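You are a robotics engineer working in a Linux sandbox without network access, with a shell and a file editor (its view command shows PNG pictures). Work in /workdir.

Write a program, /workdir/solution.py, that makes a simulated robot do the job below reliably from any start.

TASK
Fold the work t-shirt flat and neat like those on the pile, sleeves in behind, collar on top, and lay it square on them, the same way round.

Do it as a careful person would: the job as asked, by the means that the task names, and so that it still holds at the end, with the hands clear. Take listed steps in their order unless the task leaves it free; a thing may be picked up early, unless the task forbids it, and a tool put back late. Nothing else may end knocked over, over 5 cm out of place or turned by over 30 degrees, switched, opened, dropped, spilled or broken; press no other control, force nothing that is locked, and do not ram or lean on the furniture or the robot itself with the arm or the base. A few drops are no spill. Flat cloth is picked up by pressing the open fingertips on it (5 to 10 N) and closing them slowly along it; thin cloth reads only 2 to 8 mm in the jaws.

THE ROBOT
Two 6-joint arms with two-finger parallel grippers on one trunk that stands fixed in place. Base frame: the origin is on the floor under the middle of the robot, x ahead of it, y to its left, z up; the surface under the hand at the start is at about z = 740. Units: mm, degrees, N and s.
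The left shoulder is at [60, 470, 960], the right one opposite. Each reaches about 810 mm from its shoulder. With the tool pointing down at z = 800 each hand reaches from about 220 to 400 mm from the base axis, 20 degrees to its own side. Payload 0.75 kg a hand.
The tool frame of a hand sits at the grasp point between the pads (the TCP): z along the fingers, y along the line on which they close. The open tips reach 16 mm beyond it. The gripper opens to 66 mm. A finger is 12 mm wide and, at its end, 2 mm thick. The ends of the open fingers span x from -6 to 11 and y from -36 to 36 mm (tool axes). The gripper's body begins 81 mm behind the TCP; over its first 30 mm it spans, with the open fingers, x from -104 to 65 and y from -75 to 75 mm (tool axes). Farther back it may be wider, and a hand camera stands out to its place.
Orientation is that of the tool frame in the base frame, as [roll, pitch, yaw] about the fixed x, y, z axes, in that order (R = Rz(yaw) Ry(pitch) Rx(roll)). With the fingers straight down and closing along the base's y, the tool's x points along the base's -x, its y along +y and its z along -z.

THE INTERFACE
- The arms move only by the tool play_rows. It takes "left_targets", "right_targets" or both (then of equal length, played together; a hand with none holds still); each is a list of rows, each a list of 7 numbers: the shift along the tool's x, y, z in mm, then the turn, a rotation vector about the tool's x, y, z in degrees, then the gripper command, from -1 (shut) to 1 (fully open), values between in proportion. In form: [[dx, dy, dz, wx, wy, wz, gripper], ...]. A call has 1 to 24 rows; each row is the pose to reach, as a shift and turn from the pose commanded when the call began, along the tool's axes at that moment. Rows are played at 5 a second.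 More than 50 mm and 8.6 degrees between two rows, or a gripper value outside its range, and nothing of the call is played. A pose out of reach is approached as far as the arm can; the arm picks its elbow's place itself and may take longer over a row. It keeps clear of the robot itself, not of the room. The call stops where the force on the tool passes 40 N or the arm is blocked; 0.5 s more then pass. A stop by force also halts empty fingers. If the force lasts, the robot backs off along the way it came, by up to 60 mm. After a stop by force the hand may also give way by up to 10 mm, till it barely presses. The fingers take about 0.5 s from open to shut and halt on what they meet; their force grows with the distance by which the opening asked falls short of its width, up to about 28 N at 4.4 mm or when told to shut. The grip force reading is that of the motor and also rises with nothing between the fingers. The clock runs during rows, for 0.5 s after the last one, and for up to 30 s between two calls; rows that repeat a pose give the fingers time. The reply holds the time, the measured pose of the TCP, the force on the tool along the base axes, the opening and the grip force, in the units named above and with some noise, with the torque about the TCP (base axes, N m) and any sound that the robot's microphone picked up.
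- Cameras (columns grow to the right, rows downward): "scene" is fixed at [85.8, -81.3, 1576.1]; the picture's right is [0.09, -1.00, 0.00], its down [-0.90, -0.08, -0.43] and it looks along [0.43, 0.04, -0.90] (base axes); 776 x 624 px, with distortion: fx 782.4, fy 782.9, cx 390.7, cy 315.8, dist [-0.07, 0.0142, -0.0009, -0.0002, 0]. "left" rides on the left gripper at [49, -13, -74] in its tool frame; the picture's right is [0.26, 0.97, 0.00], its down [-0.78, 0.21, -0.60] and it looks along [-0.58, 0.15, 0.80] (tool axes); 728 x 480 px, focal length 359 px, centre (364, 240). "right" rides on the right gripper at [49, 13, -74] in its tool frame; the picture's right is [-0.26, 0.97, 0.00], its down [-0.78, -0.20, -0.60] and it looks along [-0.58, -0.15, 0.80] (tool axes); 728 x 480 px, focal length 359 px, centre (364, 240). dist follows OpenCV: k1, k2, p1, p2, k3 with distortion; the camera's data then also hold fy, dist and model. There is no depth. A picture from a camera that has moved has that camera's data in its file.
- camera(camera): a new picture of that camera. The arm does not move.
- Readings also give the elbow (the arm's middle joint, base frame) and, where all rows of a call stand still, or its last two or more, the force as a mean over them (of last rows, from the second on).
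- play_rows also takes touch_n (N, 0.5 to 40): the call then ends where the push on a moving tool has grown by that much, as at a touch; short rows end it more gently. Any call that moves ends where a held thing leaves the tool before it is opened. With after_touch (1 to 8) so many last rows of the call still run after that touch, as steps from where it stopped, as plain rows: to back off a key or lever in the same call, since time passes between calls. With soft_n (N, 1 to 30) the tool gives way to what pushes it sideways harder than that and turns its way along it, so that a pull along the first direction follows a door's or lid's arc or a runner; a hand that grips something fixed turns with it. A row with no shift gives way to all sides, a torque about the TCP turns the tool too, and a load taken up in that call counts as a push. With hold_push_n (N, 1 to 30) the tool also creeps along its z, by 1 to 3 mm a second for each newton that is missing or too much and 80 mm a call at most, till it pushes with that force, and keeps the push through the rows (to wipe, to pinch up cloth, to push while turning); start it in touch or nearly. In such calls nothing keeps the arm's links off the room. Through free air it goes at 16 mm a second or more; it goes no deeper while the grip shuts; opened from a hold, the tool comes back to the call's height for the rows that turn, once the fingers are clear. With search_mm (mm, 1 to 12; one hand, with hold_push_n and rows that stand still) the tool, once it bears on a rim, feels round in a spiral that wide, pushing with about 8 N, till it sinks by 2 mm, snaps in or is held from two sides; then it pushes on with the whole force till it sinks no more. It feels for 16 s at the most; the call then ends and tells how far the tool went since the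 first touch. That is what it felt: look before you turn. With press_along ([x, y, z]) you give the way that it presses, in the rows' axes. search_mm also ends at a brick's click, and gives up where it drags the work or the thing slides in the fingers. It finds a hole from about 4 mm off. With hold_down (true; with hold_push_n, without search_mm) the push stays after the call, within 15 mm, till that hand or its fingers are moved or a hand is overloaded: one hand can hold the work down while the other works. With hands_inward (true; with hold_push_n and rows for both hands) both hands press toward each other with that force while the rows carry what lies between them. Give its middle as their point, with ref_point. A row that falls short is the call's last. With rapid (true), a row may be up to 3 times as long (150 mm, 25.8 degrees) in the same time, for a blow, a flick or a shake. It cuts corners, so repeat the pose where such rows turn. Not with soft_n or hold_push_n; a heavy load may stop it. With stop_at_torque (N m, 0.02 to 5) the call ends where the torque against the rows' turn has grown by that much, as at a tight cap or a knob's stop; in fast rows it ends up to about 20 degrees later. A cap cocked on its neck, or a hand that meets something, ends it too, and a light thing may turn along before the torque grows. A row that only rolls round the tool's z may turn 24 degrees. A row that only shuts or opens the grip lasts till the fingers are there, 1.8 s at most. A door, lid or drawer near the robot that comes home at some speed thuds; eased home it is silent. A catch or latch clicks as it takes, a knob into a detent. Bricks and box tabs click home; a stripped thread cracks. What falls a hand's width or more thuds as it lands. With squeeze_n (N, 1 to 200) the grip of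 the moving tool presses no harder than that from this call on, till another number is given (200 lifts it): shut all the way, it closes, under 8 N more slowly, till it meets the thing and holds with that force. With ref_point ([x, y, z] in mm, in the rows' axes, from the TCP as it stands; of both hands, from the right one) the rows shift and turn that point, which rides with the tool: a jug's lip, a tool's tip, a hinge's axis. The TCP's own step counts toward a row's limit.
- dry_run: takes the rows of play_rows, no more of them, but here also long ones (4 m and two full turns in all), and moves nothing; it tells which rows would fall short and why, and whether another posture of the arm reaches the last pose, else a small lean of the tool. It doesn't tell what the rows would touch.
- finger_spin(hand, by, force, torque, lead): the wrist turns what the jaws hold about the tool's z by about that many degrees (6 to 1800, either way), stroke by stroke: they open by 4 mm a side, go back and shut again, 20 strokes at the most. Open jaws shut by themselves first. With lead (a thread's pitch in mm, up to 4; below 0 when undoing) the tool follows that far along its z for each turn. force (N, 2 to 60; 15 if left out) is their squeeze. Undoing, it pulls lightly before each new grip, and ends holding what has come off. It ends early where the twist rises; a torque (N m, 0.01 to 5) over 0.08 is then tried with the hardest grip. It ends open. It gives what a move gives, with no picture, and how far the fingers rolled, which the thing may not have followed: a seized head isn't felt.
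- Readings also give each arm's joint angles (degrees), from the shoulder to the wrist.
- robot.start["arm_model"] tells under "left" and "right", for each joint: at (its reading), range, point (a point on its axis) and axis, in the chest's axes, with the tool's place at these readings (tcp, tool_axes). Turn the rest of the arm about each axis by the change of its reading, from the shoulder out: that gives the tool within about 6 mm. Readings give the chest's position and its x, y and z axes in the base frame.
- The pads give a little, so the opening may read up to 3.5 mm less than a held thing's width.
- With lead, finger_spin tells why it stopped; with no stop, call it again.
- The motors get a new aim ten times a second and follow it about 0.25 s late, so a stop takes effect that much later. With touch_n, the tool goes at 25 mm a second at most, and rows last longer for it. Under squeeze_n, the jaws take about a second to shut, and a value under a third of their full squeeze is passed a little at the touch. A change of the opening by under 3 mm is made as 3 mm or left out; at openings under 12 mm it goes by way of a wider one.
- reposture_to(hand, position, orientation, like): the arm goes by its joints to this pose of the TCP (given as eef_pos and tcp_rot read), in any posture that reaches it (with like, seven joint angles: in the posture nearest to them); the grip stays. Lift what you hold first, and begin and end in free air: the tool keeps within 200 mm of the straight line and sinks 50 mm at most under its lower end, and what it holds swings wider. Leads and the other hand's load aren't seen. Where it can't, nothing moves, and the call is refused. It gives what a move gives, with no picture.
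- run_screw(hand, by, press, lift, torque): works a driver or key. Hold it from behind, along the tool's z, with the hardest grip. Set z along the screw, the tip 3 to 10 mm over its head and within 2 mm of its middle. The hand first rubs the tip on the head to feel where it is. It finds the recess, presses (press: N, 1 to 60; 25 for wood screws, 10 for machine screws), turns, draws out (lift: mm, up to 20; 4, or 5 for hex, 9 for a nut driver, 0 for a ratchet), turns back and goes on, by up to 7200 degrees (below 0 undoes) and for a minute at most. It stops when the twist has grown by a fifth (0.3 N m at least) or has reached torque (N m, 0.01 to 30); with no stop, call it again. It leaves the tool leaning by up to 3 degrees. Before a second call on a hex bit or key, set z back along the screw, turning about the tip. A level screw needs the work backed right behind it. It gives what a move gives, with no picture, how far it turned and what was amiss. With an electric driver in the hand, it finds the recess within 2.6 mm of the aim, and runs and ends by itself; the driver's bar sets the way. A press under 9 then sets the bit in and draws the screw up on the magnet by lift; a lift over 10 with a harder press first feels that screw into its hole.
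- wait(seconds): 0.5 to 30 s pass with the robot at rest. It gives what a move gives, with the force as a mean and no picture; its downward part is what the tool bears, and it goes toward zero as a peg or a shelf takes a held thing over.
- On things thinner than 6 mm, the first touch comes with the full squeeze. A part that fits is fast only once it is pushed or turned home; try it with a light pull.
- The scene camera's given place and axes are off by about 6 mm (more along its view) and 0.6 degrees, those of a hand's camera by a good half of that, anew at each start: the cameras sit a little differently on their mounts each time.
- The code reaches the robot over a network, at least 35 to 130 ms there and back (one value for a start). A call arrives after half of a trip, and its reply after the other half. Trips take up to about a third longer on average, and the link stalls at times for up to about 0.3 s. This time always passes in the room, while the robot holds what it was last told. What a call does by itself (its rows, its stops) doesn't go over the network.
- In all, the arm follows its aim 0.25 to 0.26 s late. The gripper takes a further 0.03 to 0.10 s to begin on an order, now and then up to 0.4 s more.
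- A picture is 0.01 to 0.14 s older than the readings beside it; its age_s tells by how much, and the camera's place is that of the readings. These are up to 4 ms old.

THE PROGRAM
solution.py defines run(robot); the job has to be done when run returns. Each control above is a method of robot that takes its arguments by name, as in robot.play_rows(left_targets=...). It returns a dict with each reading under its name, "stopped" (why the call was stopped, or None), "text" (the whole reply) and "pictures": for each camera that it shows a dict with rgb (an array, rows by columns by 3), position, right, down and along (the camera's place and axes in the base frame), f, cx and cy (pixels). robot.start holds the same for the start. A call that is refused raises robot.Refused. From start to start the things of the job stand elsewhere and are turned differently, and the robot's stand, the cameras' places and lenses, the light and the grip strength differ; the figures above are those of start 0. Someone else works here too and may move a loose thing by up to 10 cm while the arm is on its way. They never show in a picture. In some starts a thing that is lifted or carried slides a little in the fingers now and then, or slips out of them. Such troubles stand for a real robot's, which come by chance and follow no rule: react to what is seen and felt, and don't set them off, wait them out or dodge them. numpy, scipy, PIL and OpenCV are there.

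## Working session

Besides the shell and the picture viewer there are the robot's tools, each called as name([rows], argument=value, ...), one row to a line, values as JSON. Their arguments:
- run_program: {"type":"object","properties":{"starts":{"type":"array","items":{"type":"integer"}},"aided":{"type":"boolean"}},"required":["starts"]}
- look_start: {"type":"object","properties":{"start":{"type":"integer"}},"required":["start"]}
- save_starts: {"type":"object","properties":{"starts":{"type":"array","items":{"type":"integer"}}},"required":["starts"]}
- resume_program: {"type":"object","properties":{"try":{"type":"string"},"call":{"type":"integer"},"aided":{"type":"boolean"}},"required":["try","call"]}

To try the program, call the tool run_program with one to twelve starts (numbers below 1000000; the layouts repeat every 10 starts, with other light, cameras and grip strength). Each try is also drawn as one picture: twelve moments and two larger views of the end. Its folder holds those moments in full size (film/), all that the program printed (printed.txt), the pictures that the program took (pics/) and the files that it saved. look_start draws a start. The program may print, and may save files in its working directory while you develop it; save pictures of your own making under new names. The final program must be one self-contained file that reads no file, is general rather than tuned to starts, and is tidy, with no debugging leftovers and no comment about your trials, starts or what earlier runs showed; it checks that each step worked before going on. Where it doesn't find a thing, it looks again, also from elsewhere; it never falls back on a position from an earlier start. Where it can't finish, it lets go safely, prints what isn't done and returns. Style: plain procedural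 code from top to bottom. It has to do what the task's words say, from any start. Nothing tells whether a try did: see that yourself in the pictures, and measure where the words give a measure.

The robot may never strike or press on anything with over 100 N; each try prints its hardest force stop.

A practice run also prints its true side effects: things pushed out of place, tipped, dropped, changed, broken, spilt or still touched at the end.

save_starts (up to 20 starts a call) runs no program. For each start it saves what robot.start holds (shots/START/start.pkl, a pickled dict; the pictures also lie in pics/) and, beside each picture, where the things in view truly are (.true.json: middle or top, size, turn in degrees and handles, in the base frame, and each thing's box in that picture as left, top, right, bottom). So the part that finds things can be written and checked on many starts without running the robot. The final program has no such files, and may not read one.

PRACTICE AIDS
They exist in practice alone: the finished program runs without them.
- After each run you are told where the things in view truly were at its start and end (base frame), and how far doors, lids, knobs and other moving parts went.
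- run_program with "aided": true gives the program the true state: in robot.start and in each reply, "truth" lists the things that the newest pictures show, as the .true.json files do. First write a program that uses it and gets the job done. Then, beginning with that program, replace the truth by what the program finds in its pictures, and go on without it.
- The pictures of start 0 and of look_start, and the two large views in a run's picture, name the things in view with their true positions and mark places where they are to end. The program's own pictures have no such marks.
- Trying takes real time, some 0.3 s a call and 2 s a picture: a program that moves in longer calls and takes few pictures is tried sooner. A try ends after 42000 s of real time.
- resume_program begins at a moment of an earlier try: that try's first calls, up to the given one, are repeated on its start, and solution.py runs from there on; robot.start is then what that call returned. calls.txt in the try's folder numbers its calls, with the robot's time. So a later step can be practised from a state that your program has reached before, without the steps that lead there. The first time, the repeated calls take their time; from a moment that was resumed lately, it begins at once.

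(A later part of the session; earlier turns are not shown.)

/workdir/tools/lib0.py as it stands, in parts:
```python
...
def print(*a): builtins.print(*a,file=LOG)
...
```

View /workdir/pics/m1.png

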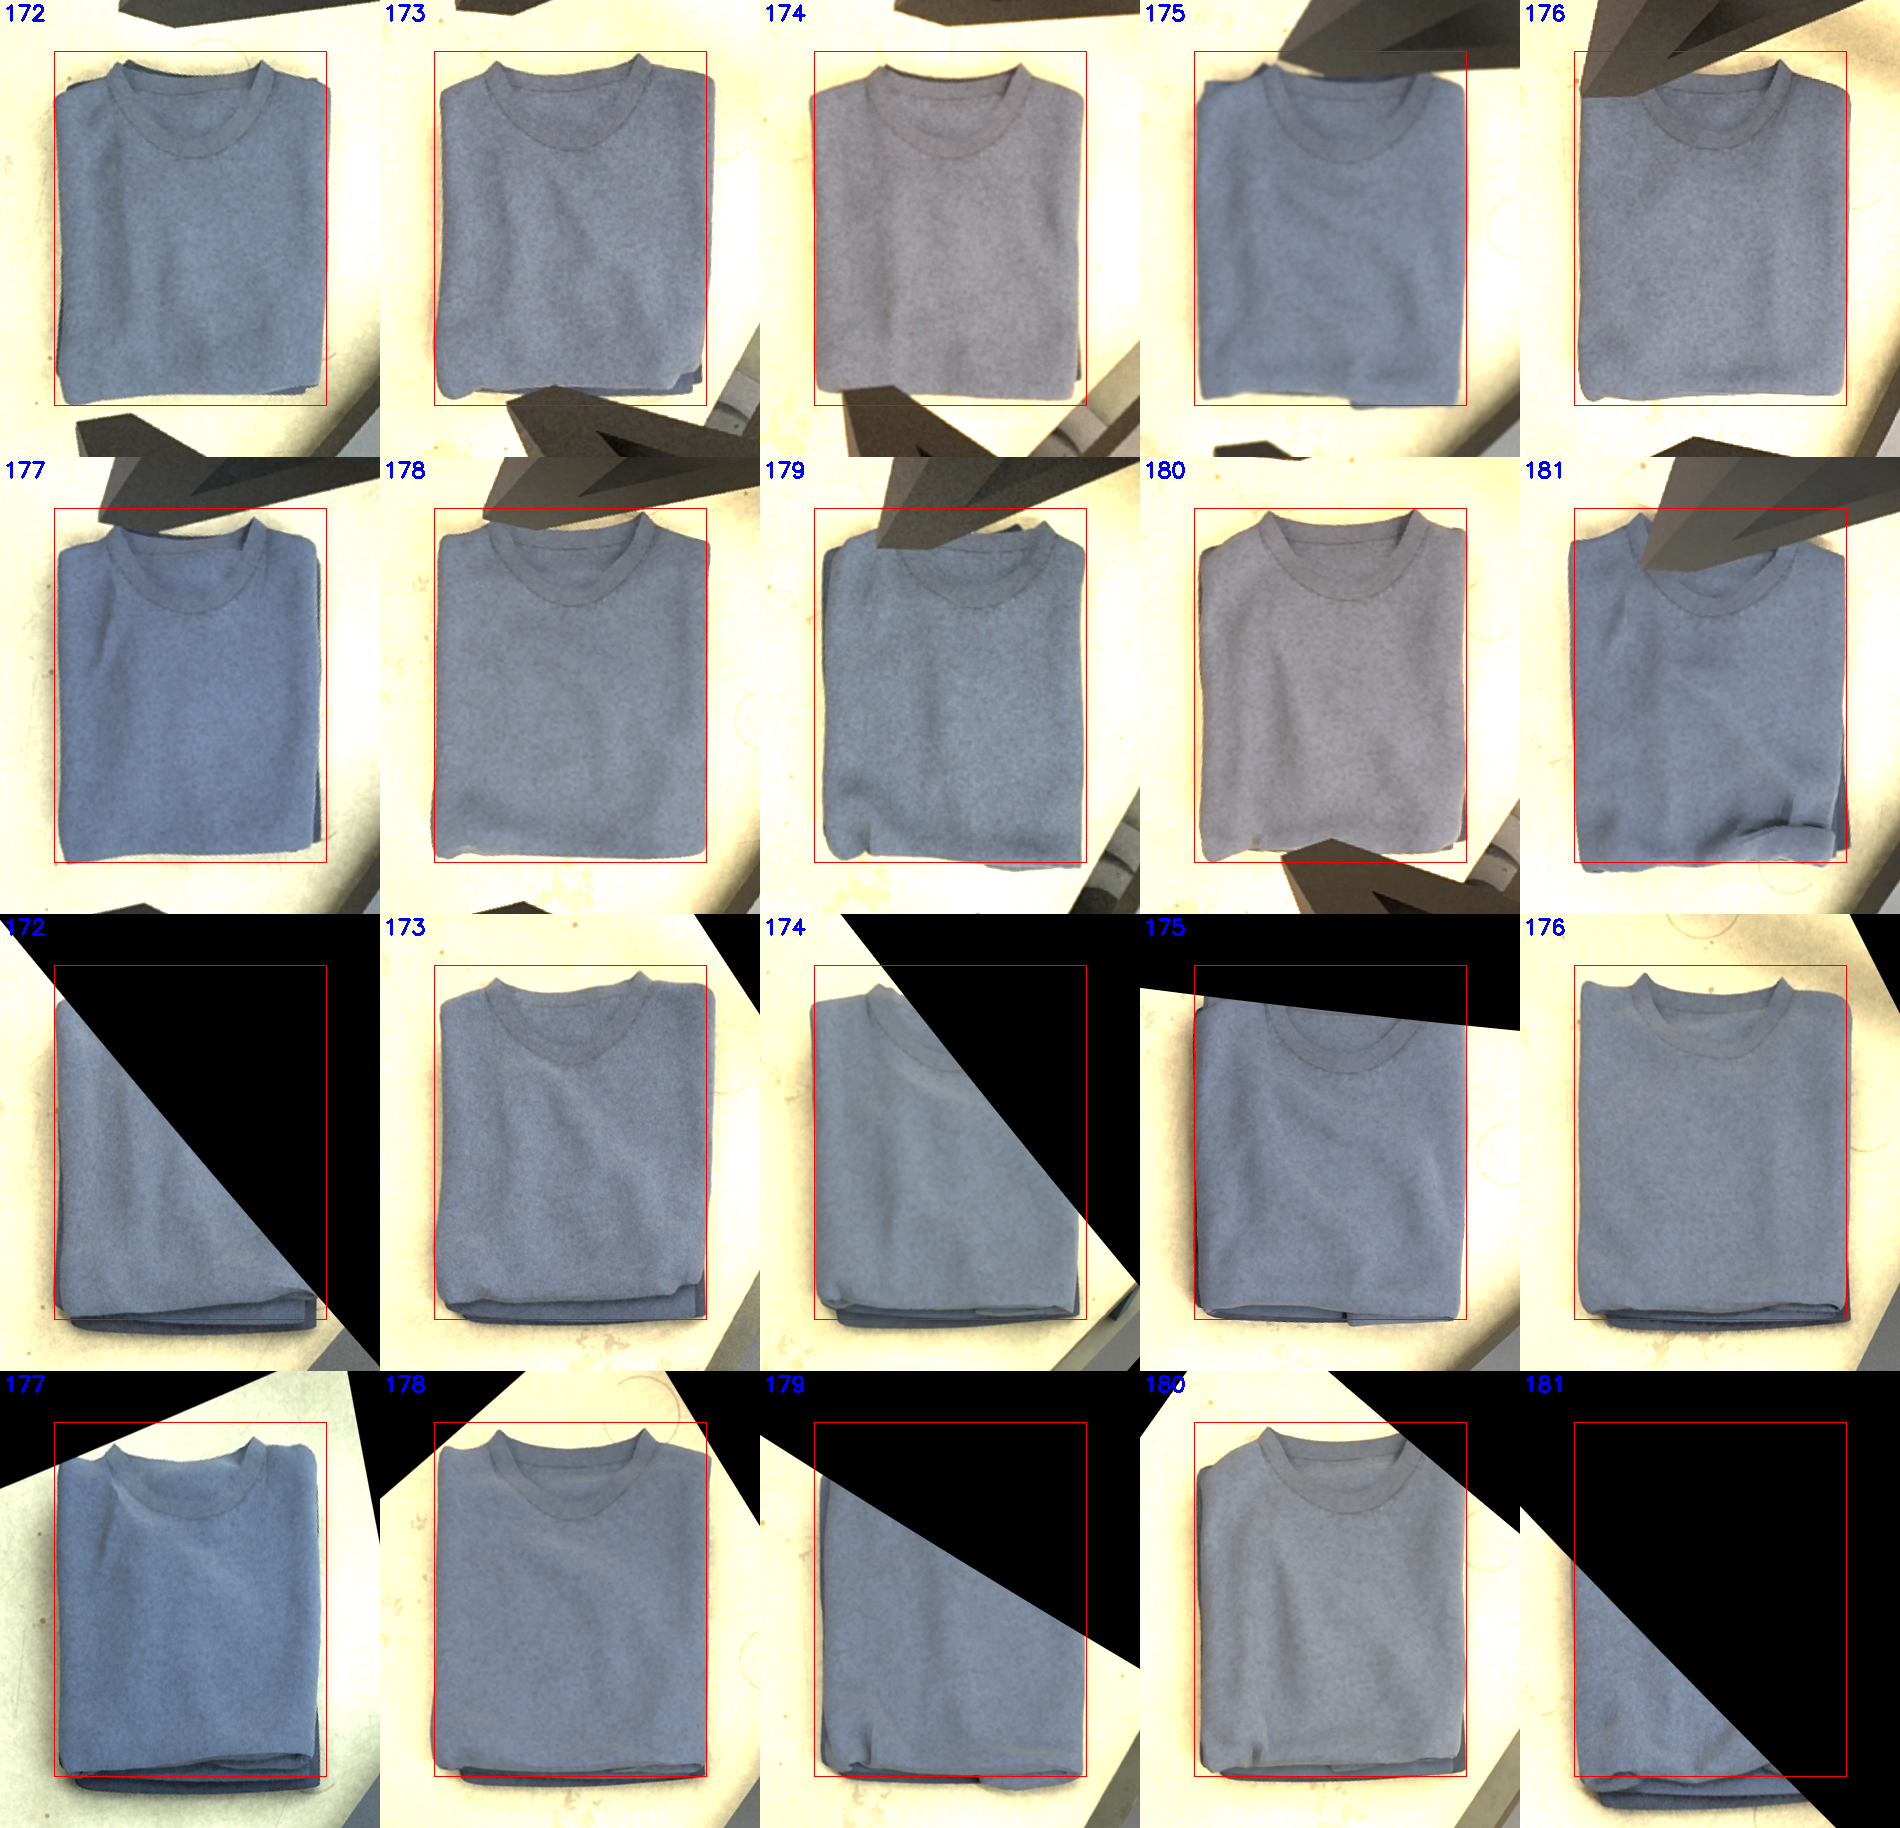

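View /workdir/pics/m.png

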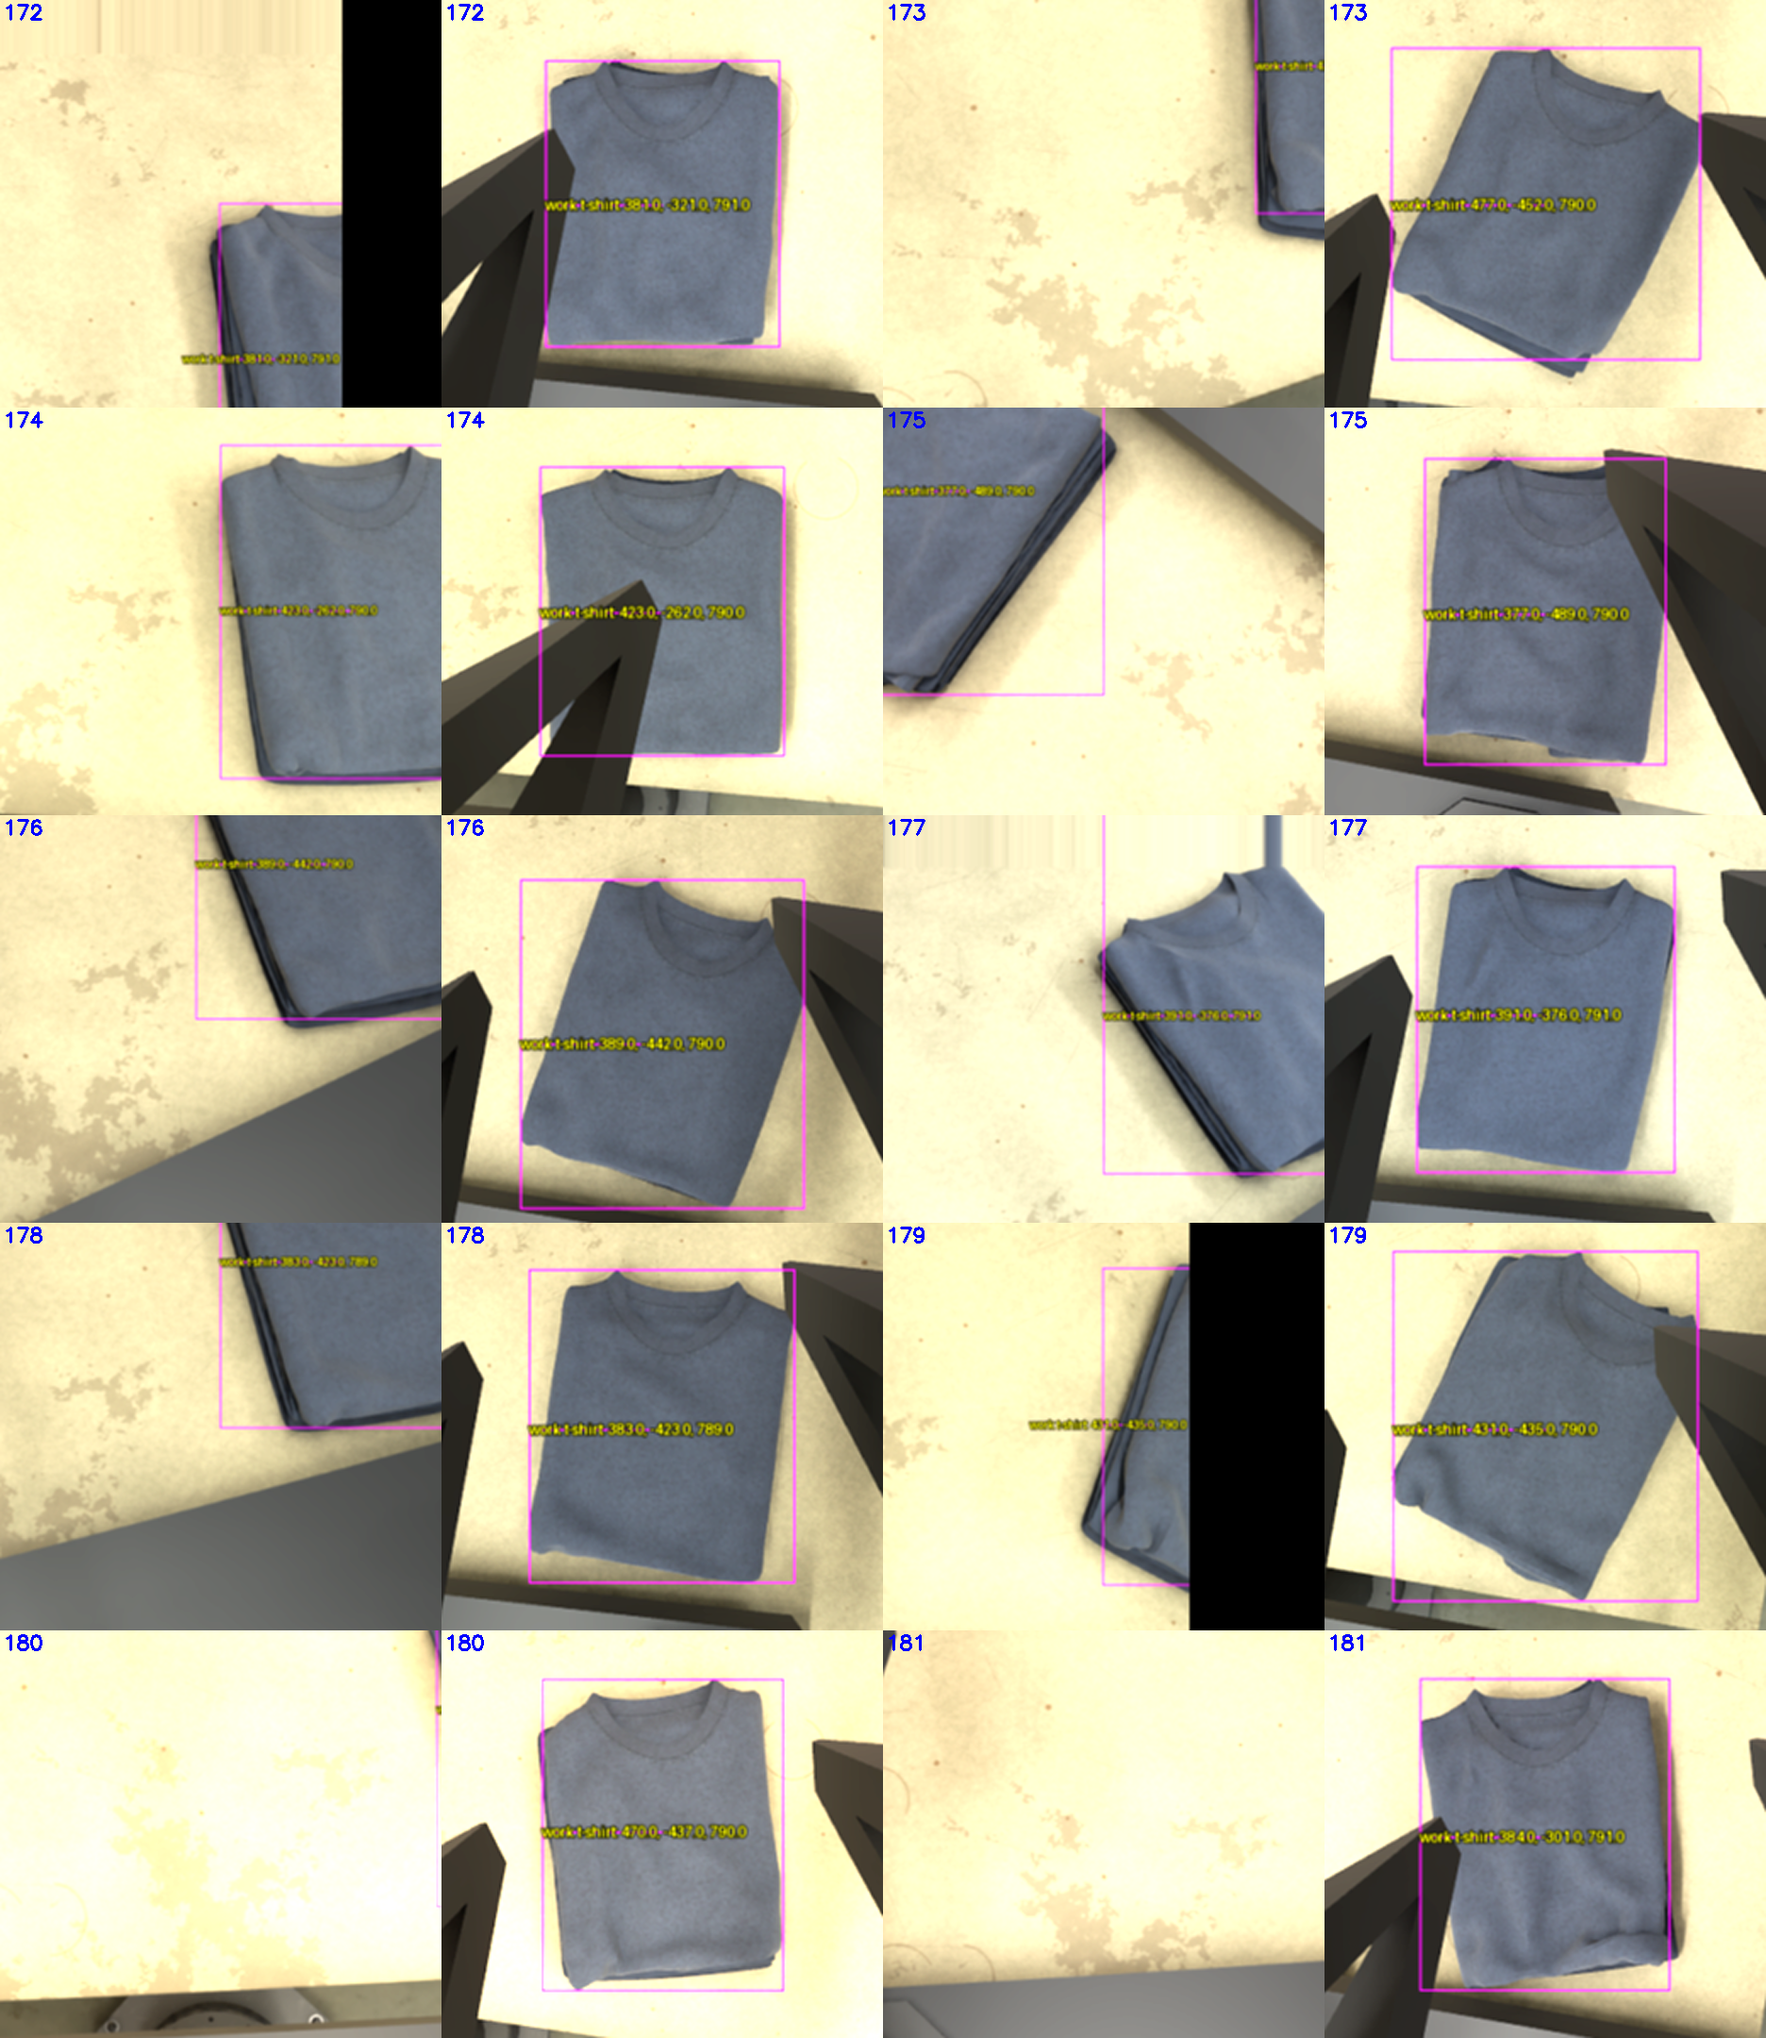

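```bash
cd /workdir && cmp solution.py final_065.py && echo same && wc -l solution.py && python3 -c "import ast;ast.parse(open('solution.py').read());print('parses')" && grep -n "open(\|pickle\|imwrite\|\.save(\|truth" solution.py; ls runs | tail -12; grep -n -i "stop\|left the\|slip\|thud" runs/065_start181/calls.txt | head -20; echo ---; grep -n -i "stop\|left the\|slip\|thud" runs/065_start175/calls.txt | head -20; timeout 200 python3 tools/plain.py 065_start175 8 0 1100 && cp pics/m.png pics/m175.png; timeout 200 python3 tools/plain.py 065_start181 7 0 650 && cp pics/m.png pics/m181.png
```

```text
same
1262 solution.py
parses
064_start170
064_start171
065_start172
065_start173
065_start174
065_start175
065_start176
065_start177
065_start178
065_start179
065_start180
065_start181
---
--- 6
('the shirt is not folded straight across', 'spread', 'afresh')
--- 29
('the shirt is not folded straight across', 'spread', 'afresh')
--- 51
--- 74
waist [698.4   0.   -1.4] [np.float64(390.641360374878), np.float64(375.94768423519093)] 317.57571355380054 450.84078413184477
--- 96
collar [ 265.   236.  -180.8] 0.41639010302734697
half [ 265.   236.  -180.8] length 347.9019346325205 skew -0.36057993624694973
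--- 229
collar [ 265.   236.  -180.8] 0.4187165895454131
half [ 265.   236.  -180.8] length 348.1232598608736 skew -0.3346806950211203
--- 273
('the shirt is not folded straight across', 'spread', 'afresh')
--- 291
('the shirt is not folded straight across', 'spread', 'afresh')
--- 301
('the shirt is not folded straight across', 'spread', 'afresh')
--- 318
('the shirt is not folded straight across', 'spread', 'afresh')
--- 338
--- 357
waist [653.4   0.   -5. ] [np.float64(356.7157053197084), np.float64(287.0076951355663)] 241.637449161117 447.1670922000442
--- 376
collar [ 180.   265.  -190.5] 0.11642142741207193
('the front of the collar does not show', 'turn')
--- 386
collar [ 182.   262.  -190.3] 0.10541958871684788
('the front of the collar does not show', 'turn')
--- 407
waist [693.8   0.  -10.9] [np.float64(436.87747198491996), np.float64(284.4309968273117)] 292.3322381443559 440.66936418312565
--- 423
--- 440
waist [701.3   0.    2. ] [np.float64(384.3254995574623), np.float64(381.2705864697543)] 317.3341830877013 459.8467758276273
--- 446
('the collar does not lie free', 'spread', 'spread', 'afresh')
--- 462
('the shirt is not folded straight across', 'spread', 'afresh')
--- 479
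--- 497
--- 515
waist [631.    0.   -9.6] [np.float64(377.5385456733415), np.float64(326.82041104617804)] 315 407.97659323544997
--- 532
--- 549
--- 567
--- 584
--- 593
('the shirt is not folded straight across', 'spread', 'afresh')
--- 611
('the collar does not lie free', 'spread', 'spread', 'afresh')
--- 630
--- 647
--- 665
--- 681
--- 698
--- 716
--- 732
--- 741
('the shirt is not folded straight across', 'spread', 'afresh')
--- 757
('the collar does not lie free', 'spread', 'spread', 'afresh')
--- 776
--- 796
--- 814
waist [684.3   0.   -0.8] [np.float64(359.52861673295234), np.float64(366.20088808400226)] 295.22098326107835 454.04663256227684
--- 832
('the collar does not lie free', 'spread', 'spread', 'afresh')
--- 842
('the collar does not lie free', 'spread', 'spread', 'afresh')
--- 862
waist [693.6   0.   -6.2] [np.float64(418.12855816605304), np.float64(389.9976676513044)] 327.6793522258437 448.920375199819
--- 880
collar [ 259.   214.  -176.3] 0.3402927524426344
half [ 259.   214.  -176.3] length 357.1530858331104 skew 4.49861427478703
--- 906
collar [ 259.   214.  -176.3] 0.3488212826868328
half [ 259.   214.  -176.3] length 357.25165852576447 skew 4.493796919332283
--- 18
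('the shirt is not folded straight across', 'spread', 'afresh')
--- 41
('the shirt is not folded straight across', 'spread', 'afresh')
--- 64
--- 86
--- 105
--- 126
--- 144
--- 163
--- 181
--- 191
('the collar does not lie free', 'spread', 'spread', 'afresh')
--- 210
('the shirt is not folded straight across', 'spread', 'afresh')
--- 229
--- 247
--- 266
waist [730.7   0.    3.1] [np.float64(387.72741391816675), np.float64(414.99532449100303)] 326.36499042385213 458.59314940812834
--- 285
collar [ 243.   218.  -180.8] 0.11582779507459545
('the front of the collar does not show', 'turn')
--- 295
collar [ 244.  217. -180.] 0.1308329929859105
('the front of the collar does not show', 'turn')
--- 316
waist [743.3   0.   -0.2] [np.float64(420.7555734400054), np.float64(404.83526630278203)] 331.9275015590564 441.8360265773906
--- 322
collar [ 185.   125.  -177.8] 0.12082753875448711
('the front of the collar does not show', 'turn')
--- 339
('the collar does not lie free', 'spread', 'spread', 'afresh')
--- 359
--- 377
waist [714.1   0.    2.5] [np.float64(401.5747657403095), np.float64(360.03663970780616)] 316.36493646035245 449.01663517672563
--- 395
('the collar does not lie free', 'spread', 'spread', 'afresh')
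--- 405
('the collar does not lie free', 'spread', 'spread', 'afresh')
--- 425
waist [721.   0.   2.] [np.float64(417.24942538463245), np.float64(439.6557086156879)] 333.0 453.80169298578005
--- 446
collar [ 254.   212.  -181.5] 0.32392039864269967
half [ 254.   212.  -181.5] length 377.37593188222735 skew -1.084041524420286
--- 494
collar [ 254.   212.  -181.5] 0.3219045930979685
half [ 254.   212.  -181.5] length 377.3849919130755 skew -1.0710919816463047
```

View /workdir/pics/m175.png

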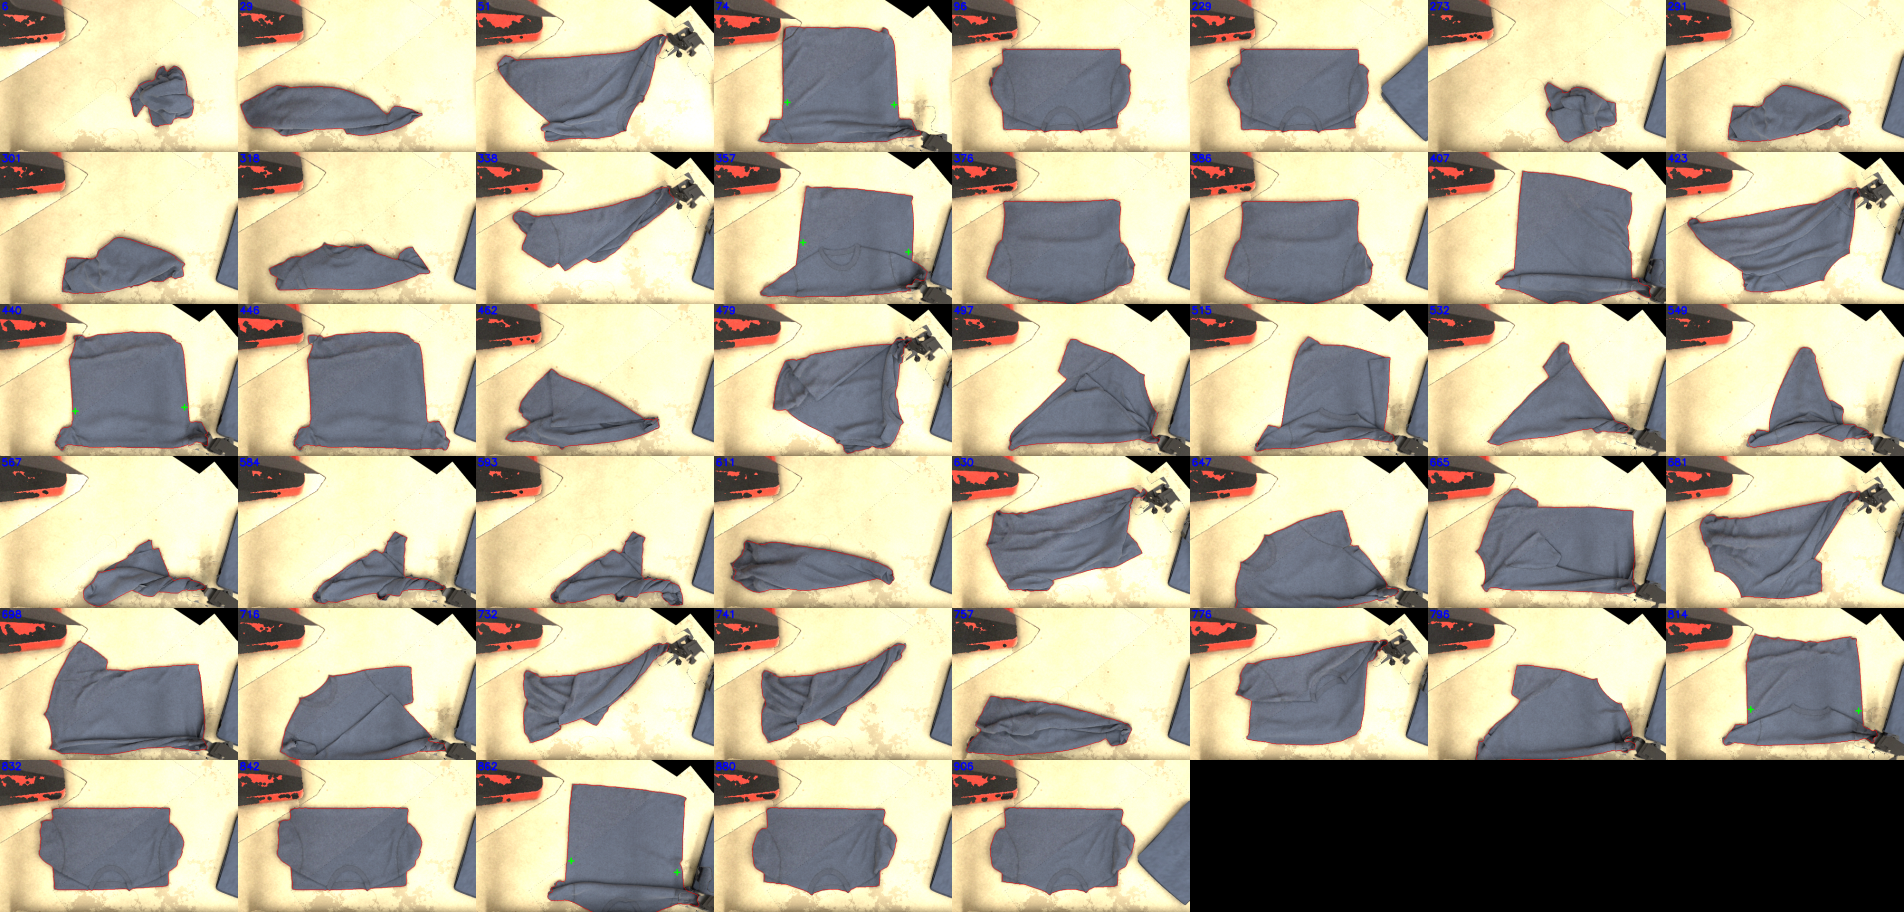

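View /workdir/pics/m181.png

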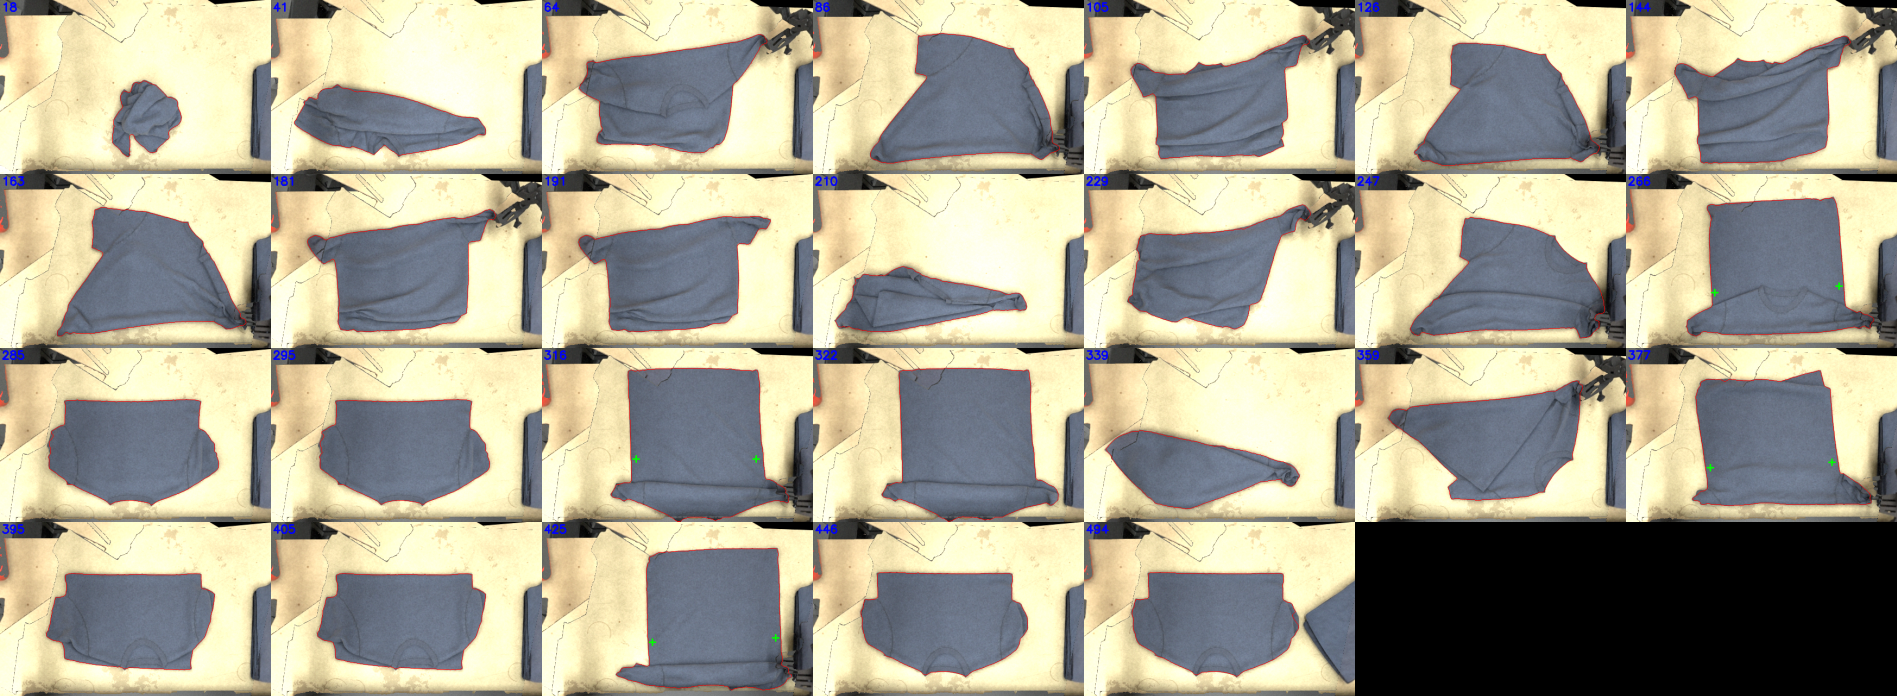

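```bash
cd /workdir && ls runs/065_start175 | head -20; head -5 runs/065_start175/calls.txt; sed -n 222,276p runs/065_start175/calls.txt | cut -c1-200; ls runs/065_start175/pics | grep png | awk -F_ '$1>=220 && $1<=280'; echo; grep -n -i "force" runs/065_start181/calls.txt | head
```

```text
calls.txt
film
film.png
pics
printed.txt
solution.py
1 3.0 s play_rows
2 3.0 s camera
3 3.2 s camera
4 3.6 s camera
5 5.4 s play_rows
222 346.3 s wait
223 348.1 s play_rows
224 351.6 s play_rows
225 354.8 s play_rows
226 358.1 s play_rows
227 359.9 s play_rows
228 361.7 s play_rows
229 364.4 s play_rows
230 377.1 s play_rows
231 378.5 s play_rows
232 378.6 s camera
233 380.7 s play_rows
234 385.1 s play_rows
235 386.2 s play_rows
236 390.2 s play_rows
237 390.3 s camera
238 390.4 s camera
239 391.0 s camera
240 392.8 s play_rows
241 392.9 s camera
242 393.1 s camera
243 393.6 s camera
244 395.9 s play_rows
245 395.9 s camera
246 399.0 s play_rows
247 400.3 s play_rows
248 400.4 s camera
249 402.1 s play_rows
250 403.4 s play_rows
251 405.8 s play_rows
252 406.6 s play_rows
253 412.0 s play_rows
254 414.1 s play_rows
255 419.3 s play_rows
256 421.1 s play_rows
257 424.4 s play_rows
258 424.5 s camera
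259 424.7 s camera
260 425.1 s camera
261 427.1 s play_rows
262 427.2 s camera
263 429.4 s play_rows
264 431.4 s play_rows
265 433.4 s play_rows
266 435.7 s play_rows
267 437.5 s play_rows
268 437.6 s camera
269 437.7 s camera
270 438.1 s camera
271 440.1 s play_rows
272 440.2 s camera
273 443.9 s play_rows
274 445.2 s play_rows
275 445.3 s camera
276 446.9 s play_rows
220_right.png
225_scene.png
226_left.png
227_right.png
229_scene.png
230_left.png
231_right.png
233_left.png
236_left.png
237_right.png
241_left.png
242_right.png
264_right.png
269_scene.png
270_left.png
271_right.png
273_scene.png
274_left.png
275_right.png
277_left.png
280_left.png
```

```bash
cd /workdir && python3 - <<'E'
import cv2,numpy as np
n=['233_left','236_left','237_right','241_left','242_right','264_right','269_scene','270_left','271_right']
t=[]
for k in n:
    im=cv2.imread(f'runs/065_start175/pics/{k}.png');im=cv2.resize(im,(560,400));cv2.putText(im,k,(5,22),0,.8,(0,0,255),2);t.append(im)
cv2.imwrite('pics/c175.png',np.vstack([np.hstack(t[i:i+3]) for i in (0,3,6)]))
E
grep -n "^def " solution.py | tail -32; sed -n '/^def lay_on/,/^def /p' solution.py | head -90
```

```text
708:def reading_error(hand):
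721:def pinch_pose(hand, xy, heading, level=TABLE, slant=0):
739:def pinch(poses, opening=1, lift=45):
771:def slid(pose, push, share=1.0):
779:def edge(poses, direction):
784:def can_push(poses, pushes, y_limit):
800:def push_planner(good, y_limit):
831:def push_pile(pose, push, slack):
868:def see_pile(expected=None):
879:def slide_pile(good, y_limit):
905:def out_of_the_way(poses):
909:def within_reach(poses):
916:def back_home(poses):
927:def see_shirt():
939:def first_reachable(hand, mask, tips, heading=None):
948:def lay_out_long(hand):
964:def park(hand):
969:def let_go():
978:def start_afresh(toward):
995:def stretch_out(away, lower):
1020:def spread_out(away):
1057:def fold_across(ends):
1079:def take_fold_line(half, grips):
1092:def fold_onto_pile(half, length):
1137:def pat_down():
1151:def lies_square():
1166:def take_off_pile():
1192:def fold_in_half(remedy):
1205:def fold_shirt():
1230:def put_pile_back():
1240:def begin(robot):
1248:def run(robot):
```

View /workdir/pics/c175.png

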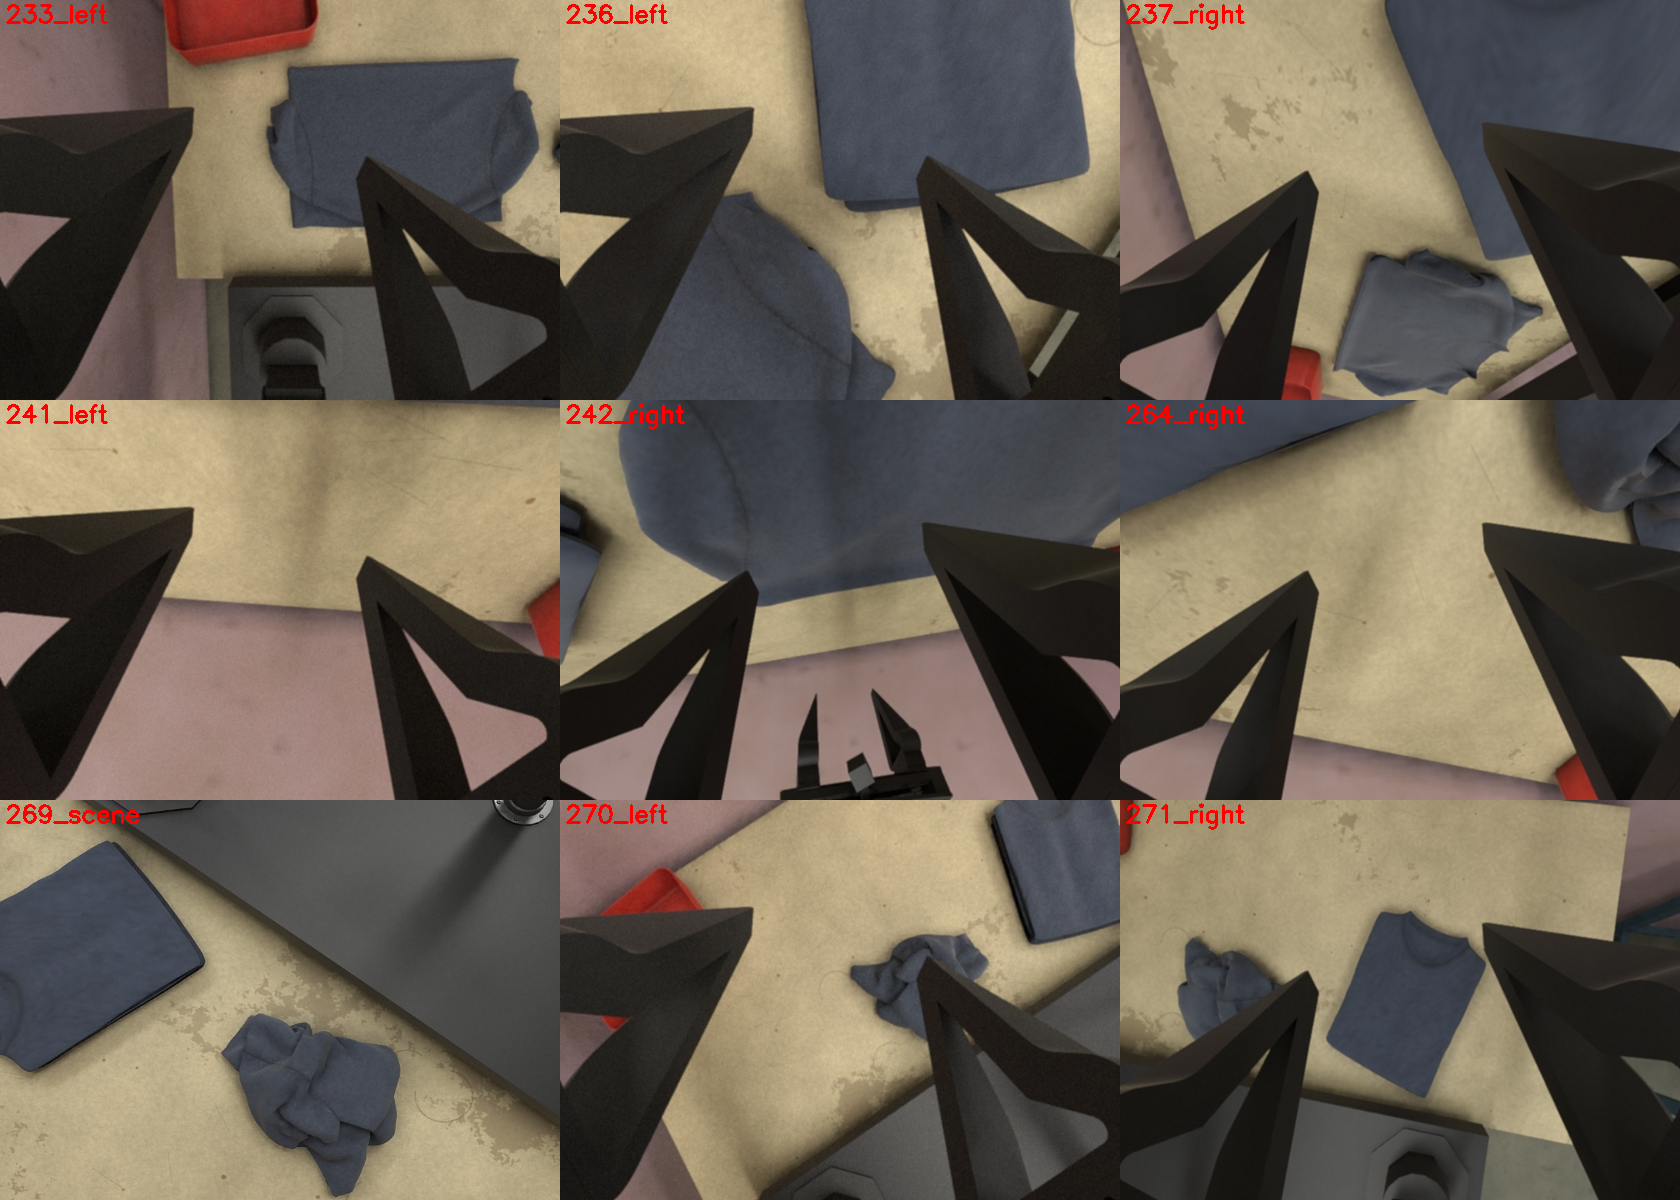

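```bash
cd /workdir && sed -n '969,977p;1079,1136p;1192,1262p' solution.py
```

```text
def let_go():
    """Opens and raises both hands, after laying on the table what hangs from them."""
    for hand in sorted(HANDS, key=holds):
        hangs = list(filter(holds, HANDS)) == [hand] and aim(hand)[2] > 900
        for step in (lay_out_long, park) if hangs else (park,):
            with suppress(Trouble):
                step(hand)


def take_fold_line(half, grips):
    """Pinches all layers on the right fold line, this far from the cross fold. Gives how far the right hand had to
    twist to reach its place."""
    heading = half[2] - 190
    poses = {hand: pinch_pose(hand, placed(half, [grips[hand], 139]), heading, slant=21) for hand in HANDS}
    if not all(poses.values()):
        raise Trouble('the fold line is out of reach', 'smooth', 'spread')
    pinch(poses, lift=18)
    if width('right') < 4.3:
        raise Trouble('the right hand does not get all layers', 'smooth', 'spread')
    return wrap(poses['right'][1] - heading)


def fold_onto_pile(half, length):
    """Lifts the half-folded shirt along its right fold line, so that this side hangs behind, carries it over the
    pile and lays it down in a U, which turns the left side under."""
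    pile = state['pile']
    head = pile[2] + 170
    for v, z in ((70, 1010), (125, 960)):
        move(rapid=z > 1000, **{hand: [goal(at(placed(pile, [u, v]), z), head, 0), goal()]
                                for hand, u in zip(HANDS, (-170, 110))})
    errors = {hand: (reading_error(hand)[0] + measured(hand) - aim(hand)) * [1, 1, 0] for hand in HANDS}
    move(rapid=True, left=[goal([480, 200, 1050], 0, 0)], right=[goal([400, -250, 1050], 30, 0)])

    grips = {'left': 18, 'right': max(262, length - 104)}
    twist = take_fold_line(half, grips)
    ends = {'left': grips['left'] - length / 2 - 4, 'right': grips['right'] - length / 2 + 4}
    half_span = (ends['right'] - ends['left']) / 2
    middle = (aim('left') + aim('right'))[:2] / 2
    shift(HANDS, [0, 0, 60])
    swing = [(0, middle + [0, 60], 1000), (20, (450, 130), 1200), (55, (480, 60), 1270), (90, (500, -50), 1280)]
    move(**{hand: [goal(at(centre + side * half_span * way(turn), z), turn - 10, 21 * way(-10))
                   for turn, centre, z in swing] for hand, side in zip(HANDS, (1, -1))})
    check_hold(HANDS)

    # The cloth hangs toward the cross fold, the more so from a twisted hold and at a far reach. The hands lead it.
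    lead = np.clip(3 + 0.85 * twist - 0.35 * (pile[1] + 314), 0, 26)

    def lay(step, *waypoints):
        """Each waypoint: the share of the lead, the place of each hand across the pile, and their height."""
        ways = {hand: [] for hand in HANDS}
        for share, *places, z in waypoints:
            along = np.sqrt(4 * half_span ** 2 - (places[0] - places[1]) ** 2)
            for hand, u, v in zip(HANDS, (0, along), places):
                xy = placed(pile, [ends['left'] + 4.5 + share * lead + u, v])
                ways[hand].append(tips_to(hand, at(xy, PILE_TOP + z) - errors[hand], head))
        move(step, **ways)
        check_hold(HANDS)

    state['covered'] = True
    lay(45, (0.8, 170, 150, 490))
    state['robot'].wait(seconds=1)
    lay(25, (0.8, 150, 125, 440), (0.8, 50, 15, 335), (0.8, -130, -170, 321), (0.8, -125, -159, 285),
        (0.8, -107, -132, 258))
    lay(30, (0.65, -84, -105, 231), (0.3, 2, -12, 134), (-0.2, 98, 92, 32), (-0.2, 123, 117, 14))
    release(HANDS)


def fold_in_half(remedy):
    """Leaves the shirt folded across, front up. Gives how far it extends toward the pile."""
    slide_pile(out_of_the_way, 50)
    if remedy == 'turn':
        spread_out(away=False)
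    if remedy in END_TO_TAKE:
        start_afresh(END_TO_TAKE[remedy])
    fold_across(find_fold(see_shirt()[1]) if remedy == 'smooth' else spread_out(away=remedy != 'spread'))
    views, mask = see_shirt()
    measure_half(views, mask)
    return border_of(mask)[:, 1].min()


def fold_shirt():
    """Goes through the steps, and after any trouble takes them up again where the remedy says."""
    remedy, troubles = 'heap', Counter()
    for _ in range(ATTEMPTS):
        try:
            if state['covered'] and not lies_square():
                take_off_pile()
            if not state['covered']:
                sleeve = fold_in_half(remedy)
                remedy = 'smooth'
                slide_pile(within_reach, np.clip(sleeve + 2, -72, -55))
                fold_onto_pile(*measure_half(*see_shirt()))
            pat_down()
            if lies_square():
                return
            raise Trouble('it does not lie square')
        except Trouble as trouble:
            reason, *remedies = trouble.args
            chosen = remedies[troubles[reason] % len(remedies)] if remedies else 'afresh'
            remedy = remedy if chosen == 'again' else chosen
            troubles[reason] += 1
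            let_go()
    raise Trouble(reason)


def put_pile_back():
    """Slides the pile to where it lay, looking for it anew after any trouble."""
    for _ in range(3):
        with suppress(Trouble):
            return slide_pile(back_home, 150)
        let_go()
        see_pile(state['pile'])
    slide_pile(back_home, 150)


def begin(robot):
    state.clear()
    state.update(robot=robot, reply=robot.start, grain=np.zeros(MAP_XY.shape[:2], np.float32),
                 change={hand: np.zeros(6) for hand in HANDS}, shape=(PILE_OUTLINE, PILE_TOP), covered=False)
    for hand in HANDS:
        adopt_reading(hand, 1)


def run(robot):
    begin(robot)
    try:
        see_pile()
    except Trouble as trouble:
        print(f'The shirt is not folded: {trouble.args[0]}.')
        return
    state['home'] = state['pile']
    for step, undone in ((fold_shirt, 'The shirt is not folded on the pile'),
                         (put_pile_back, 'The pile is not in its place')):
        try:
            step()
        except Trouble as trouble:
            print(f'{undone}: {trouble.args[0]}.')
            let_go()
```

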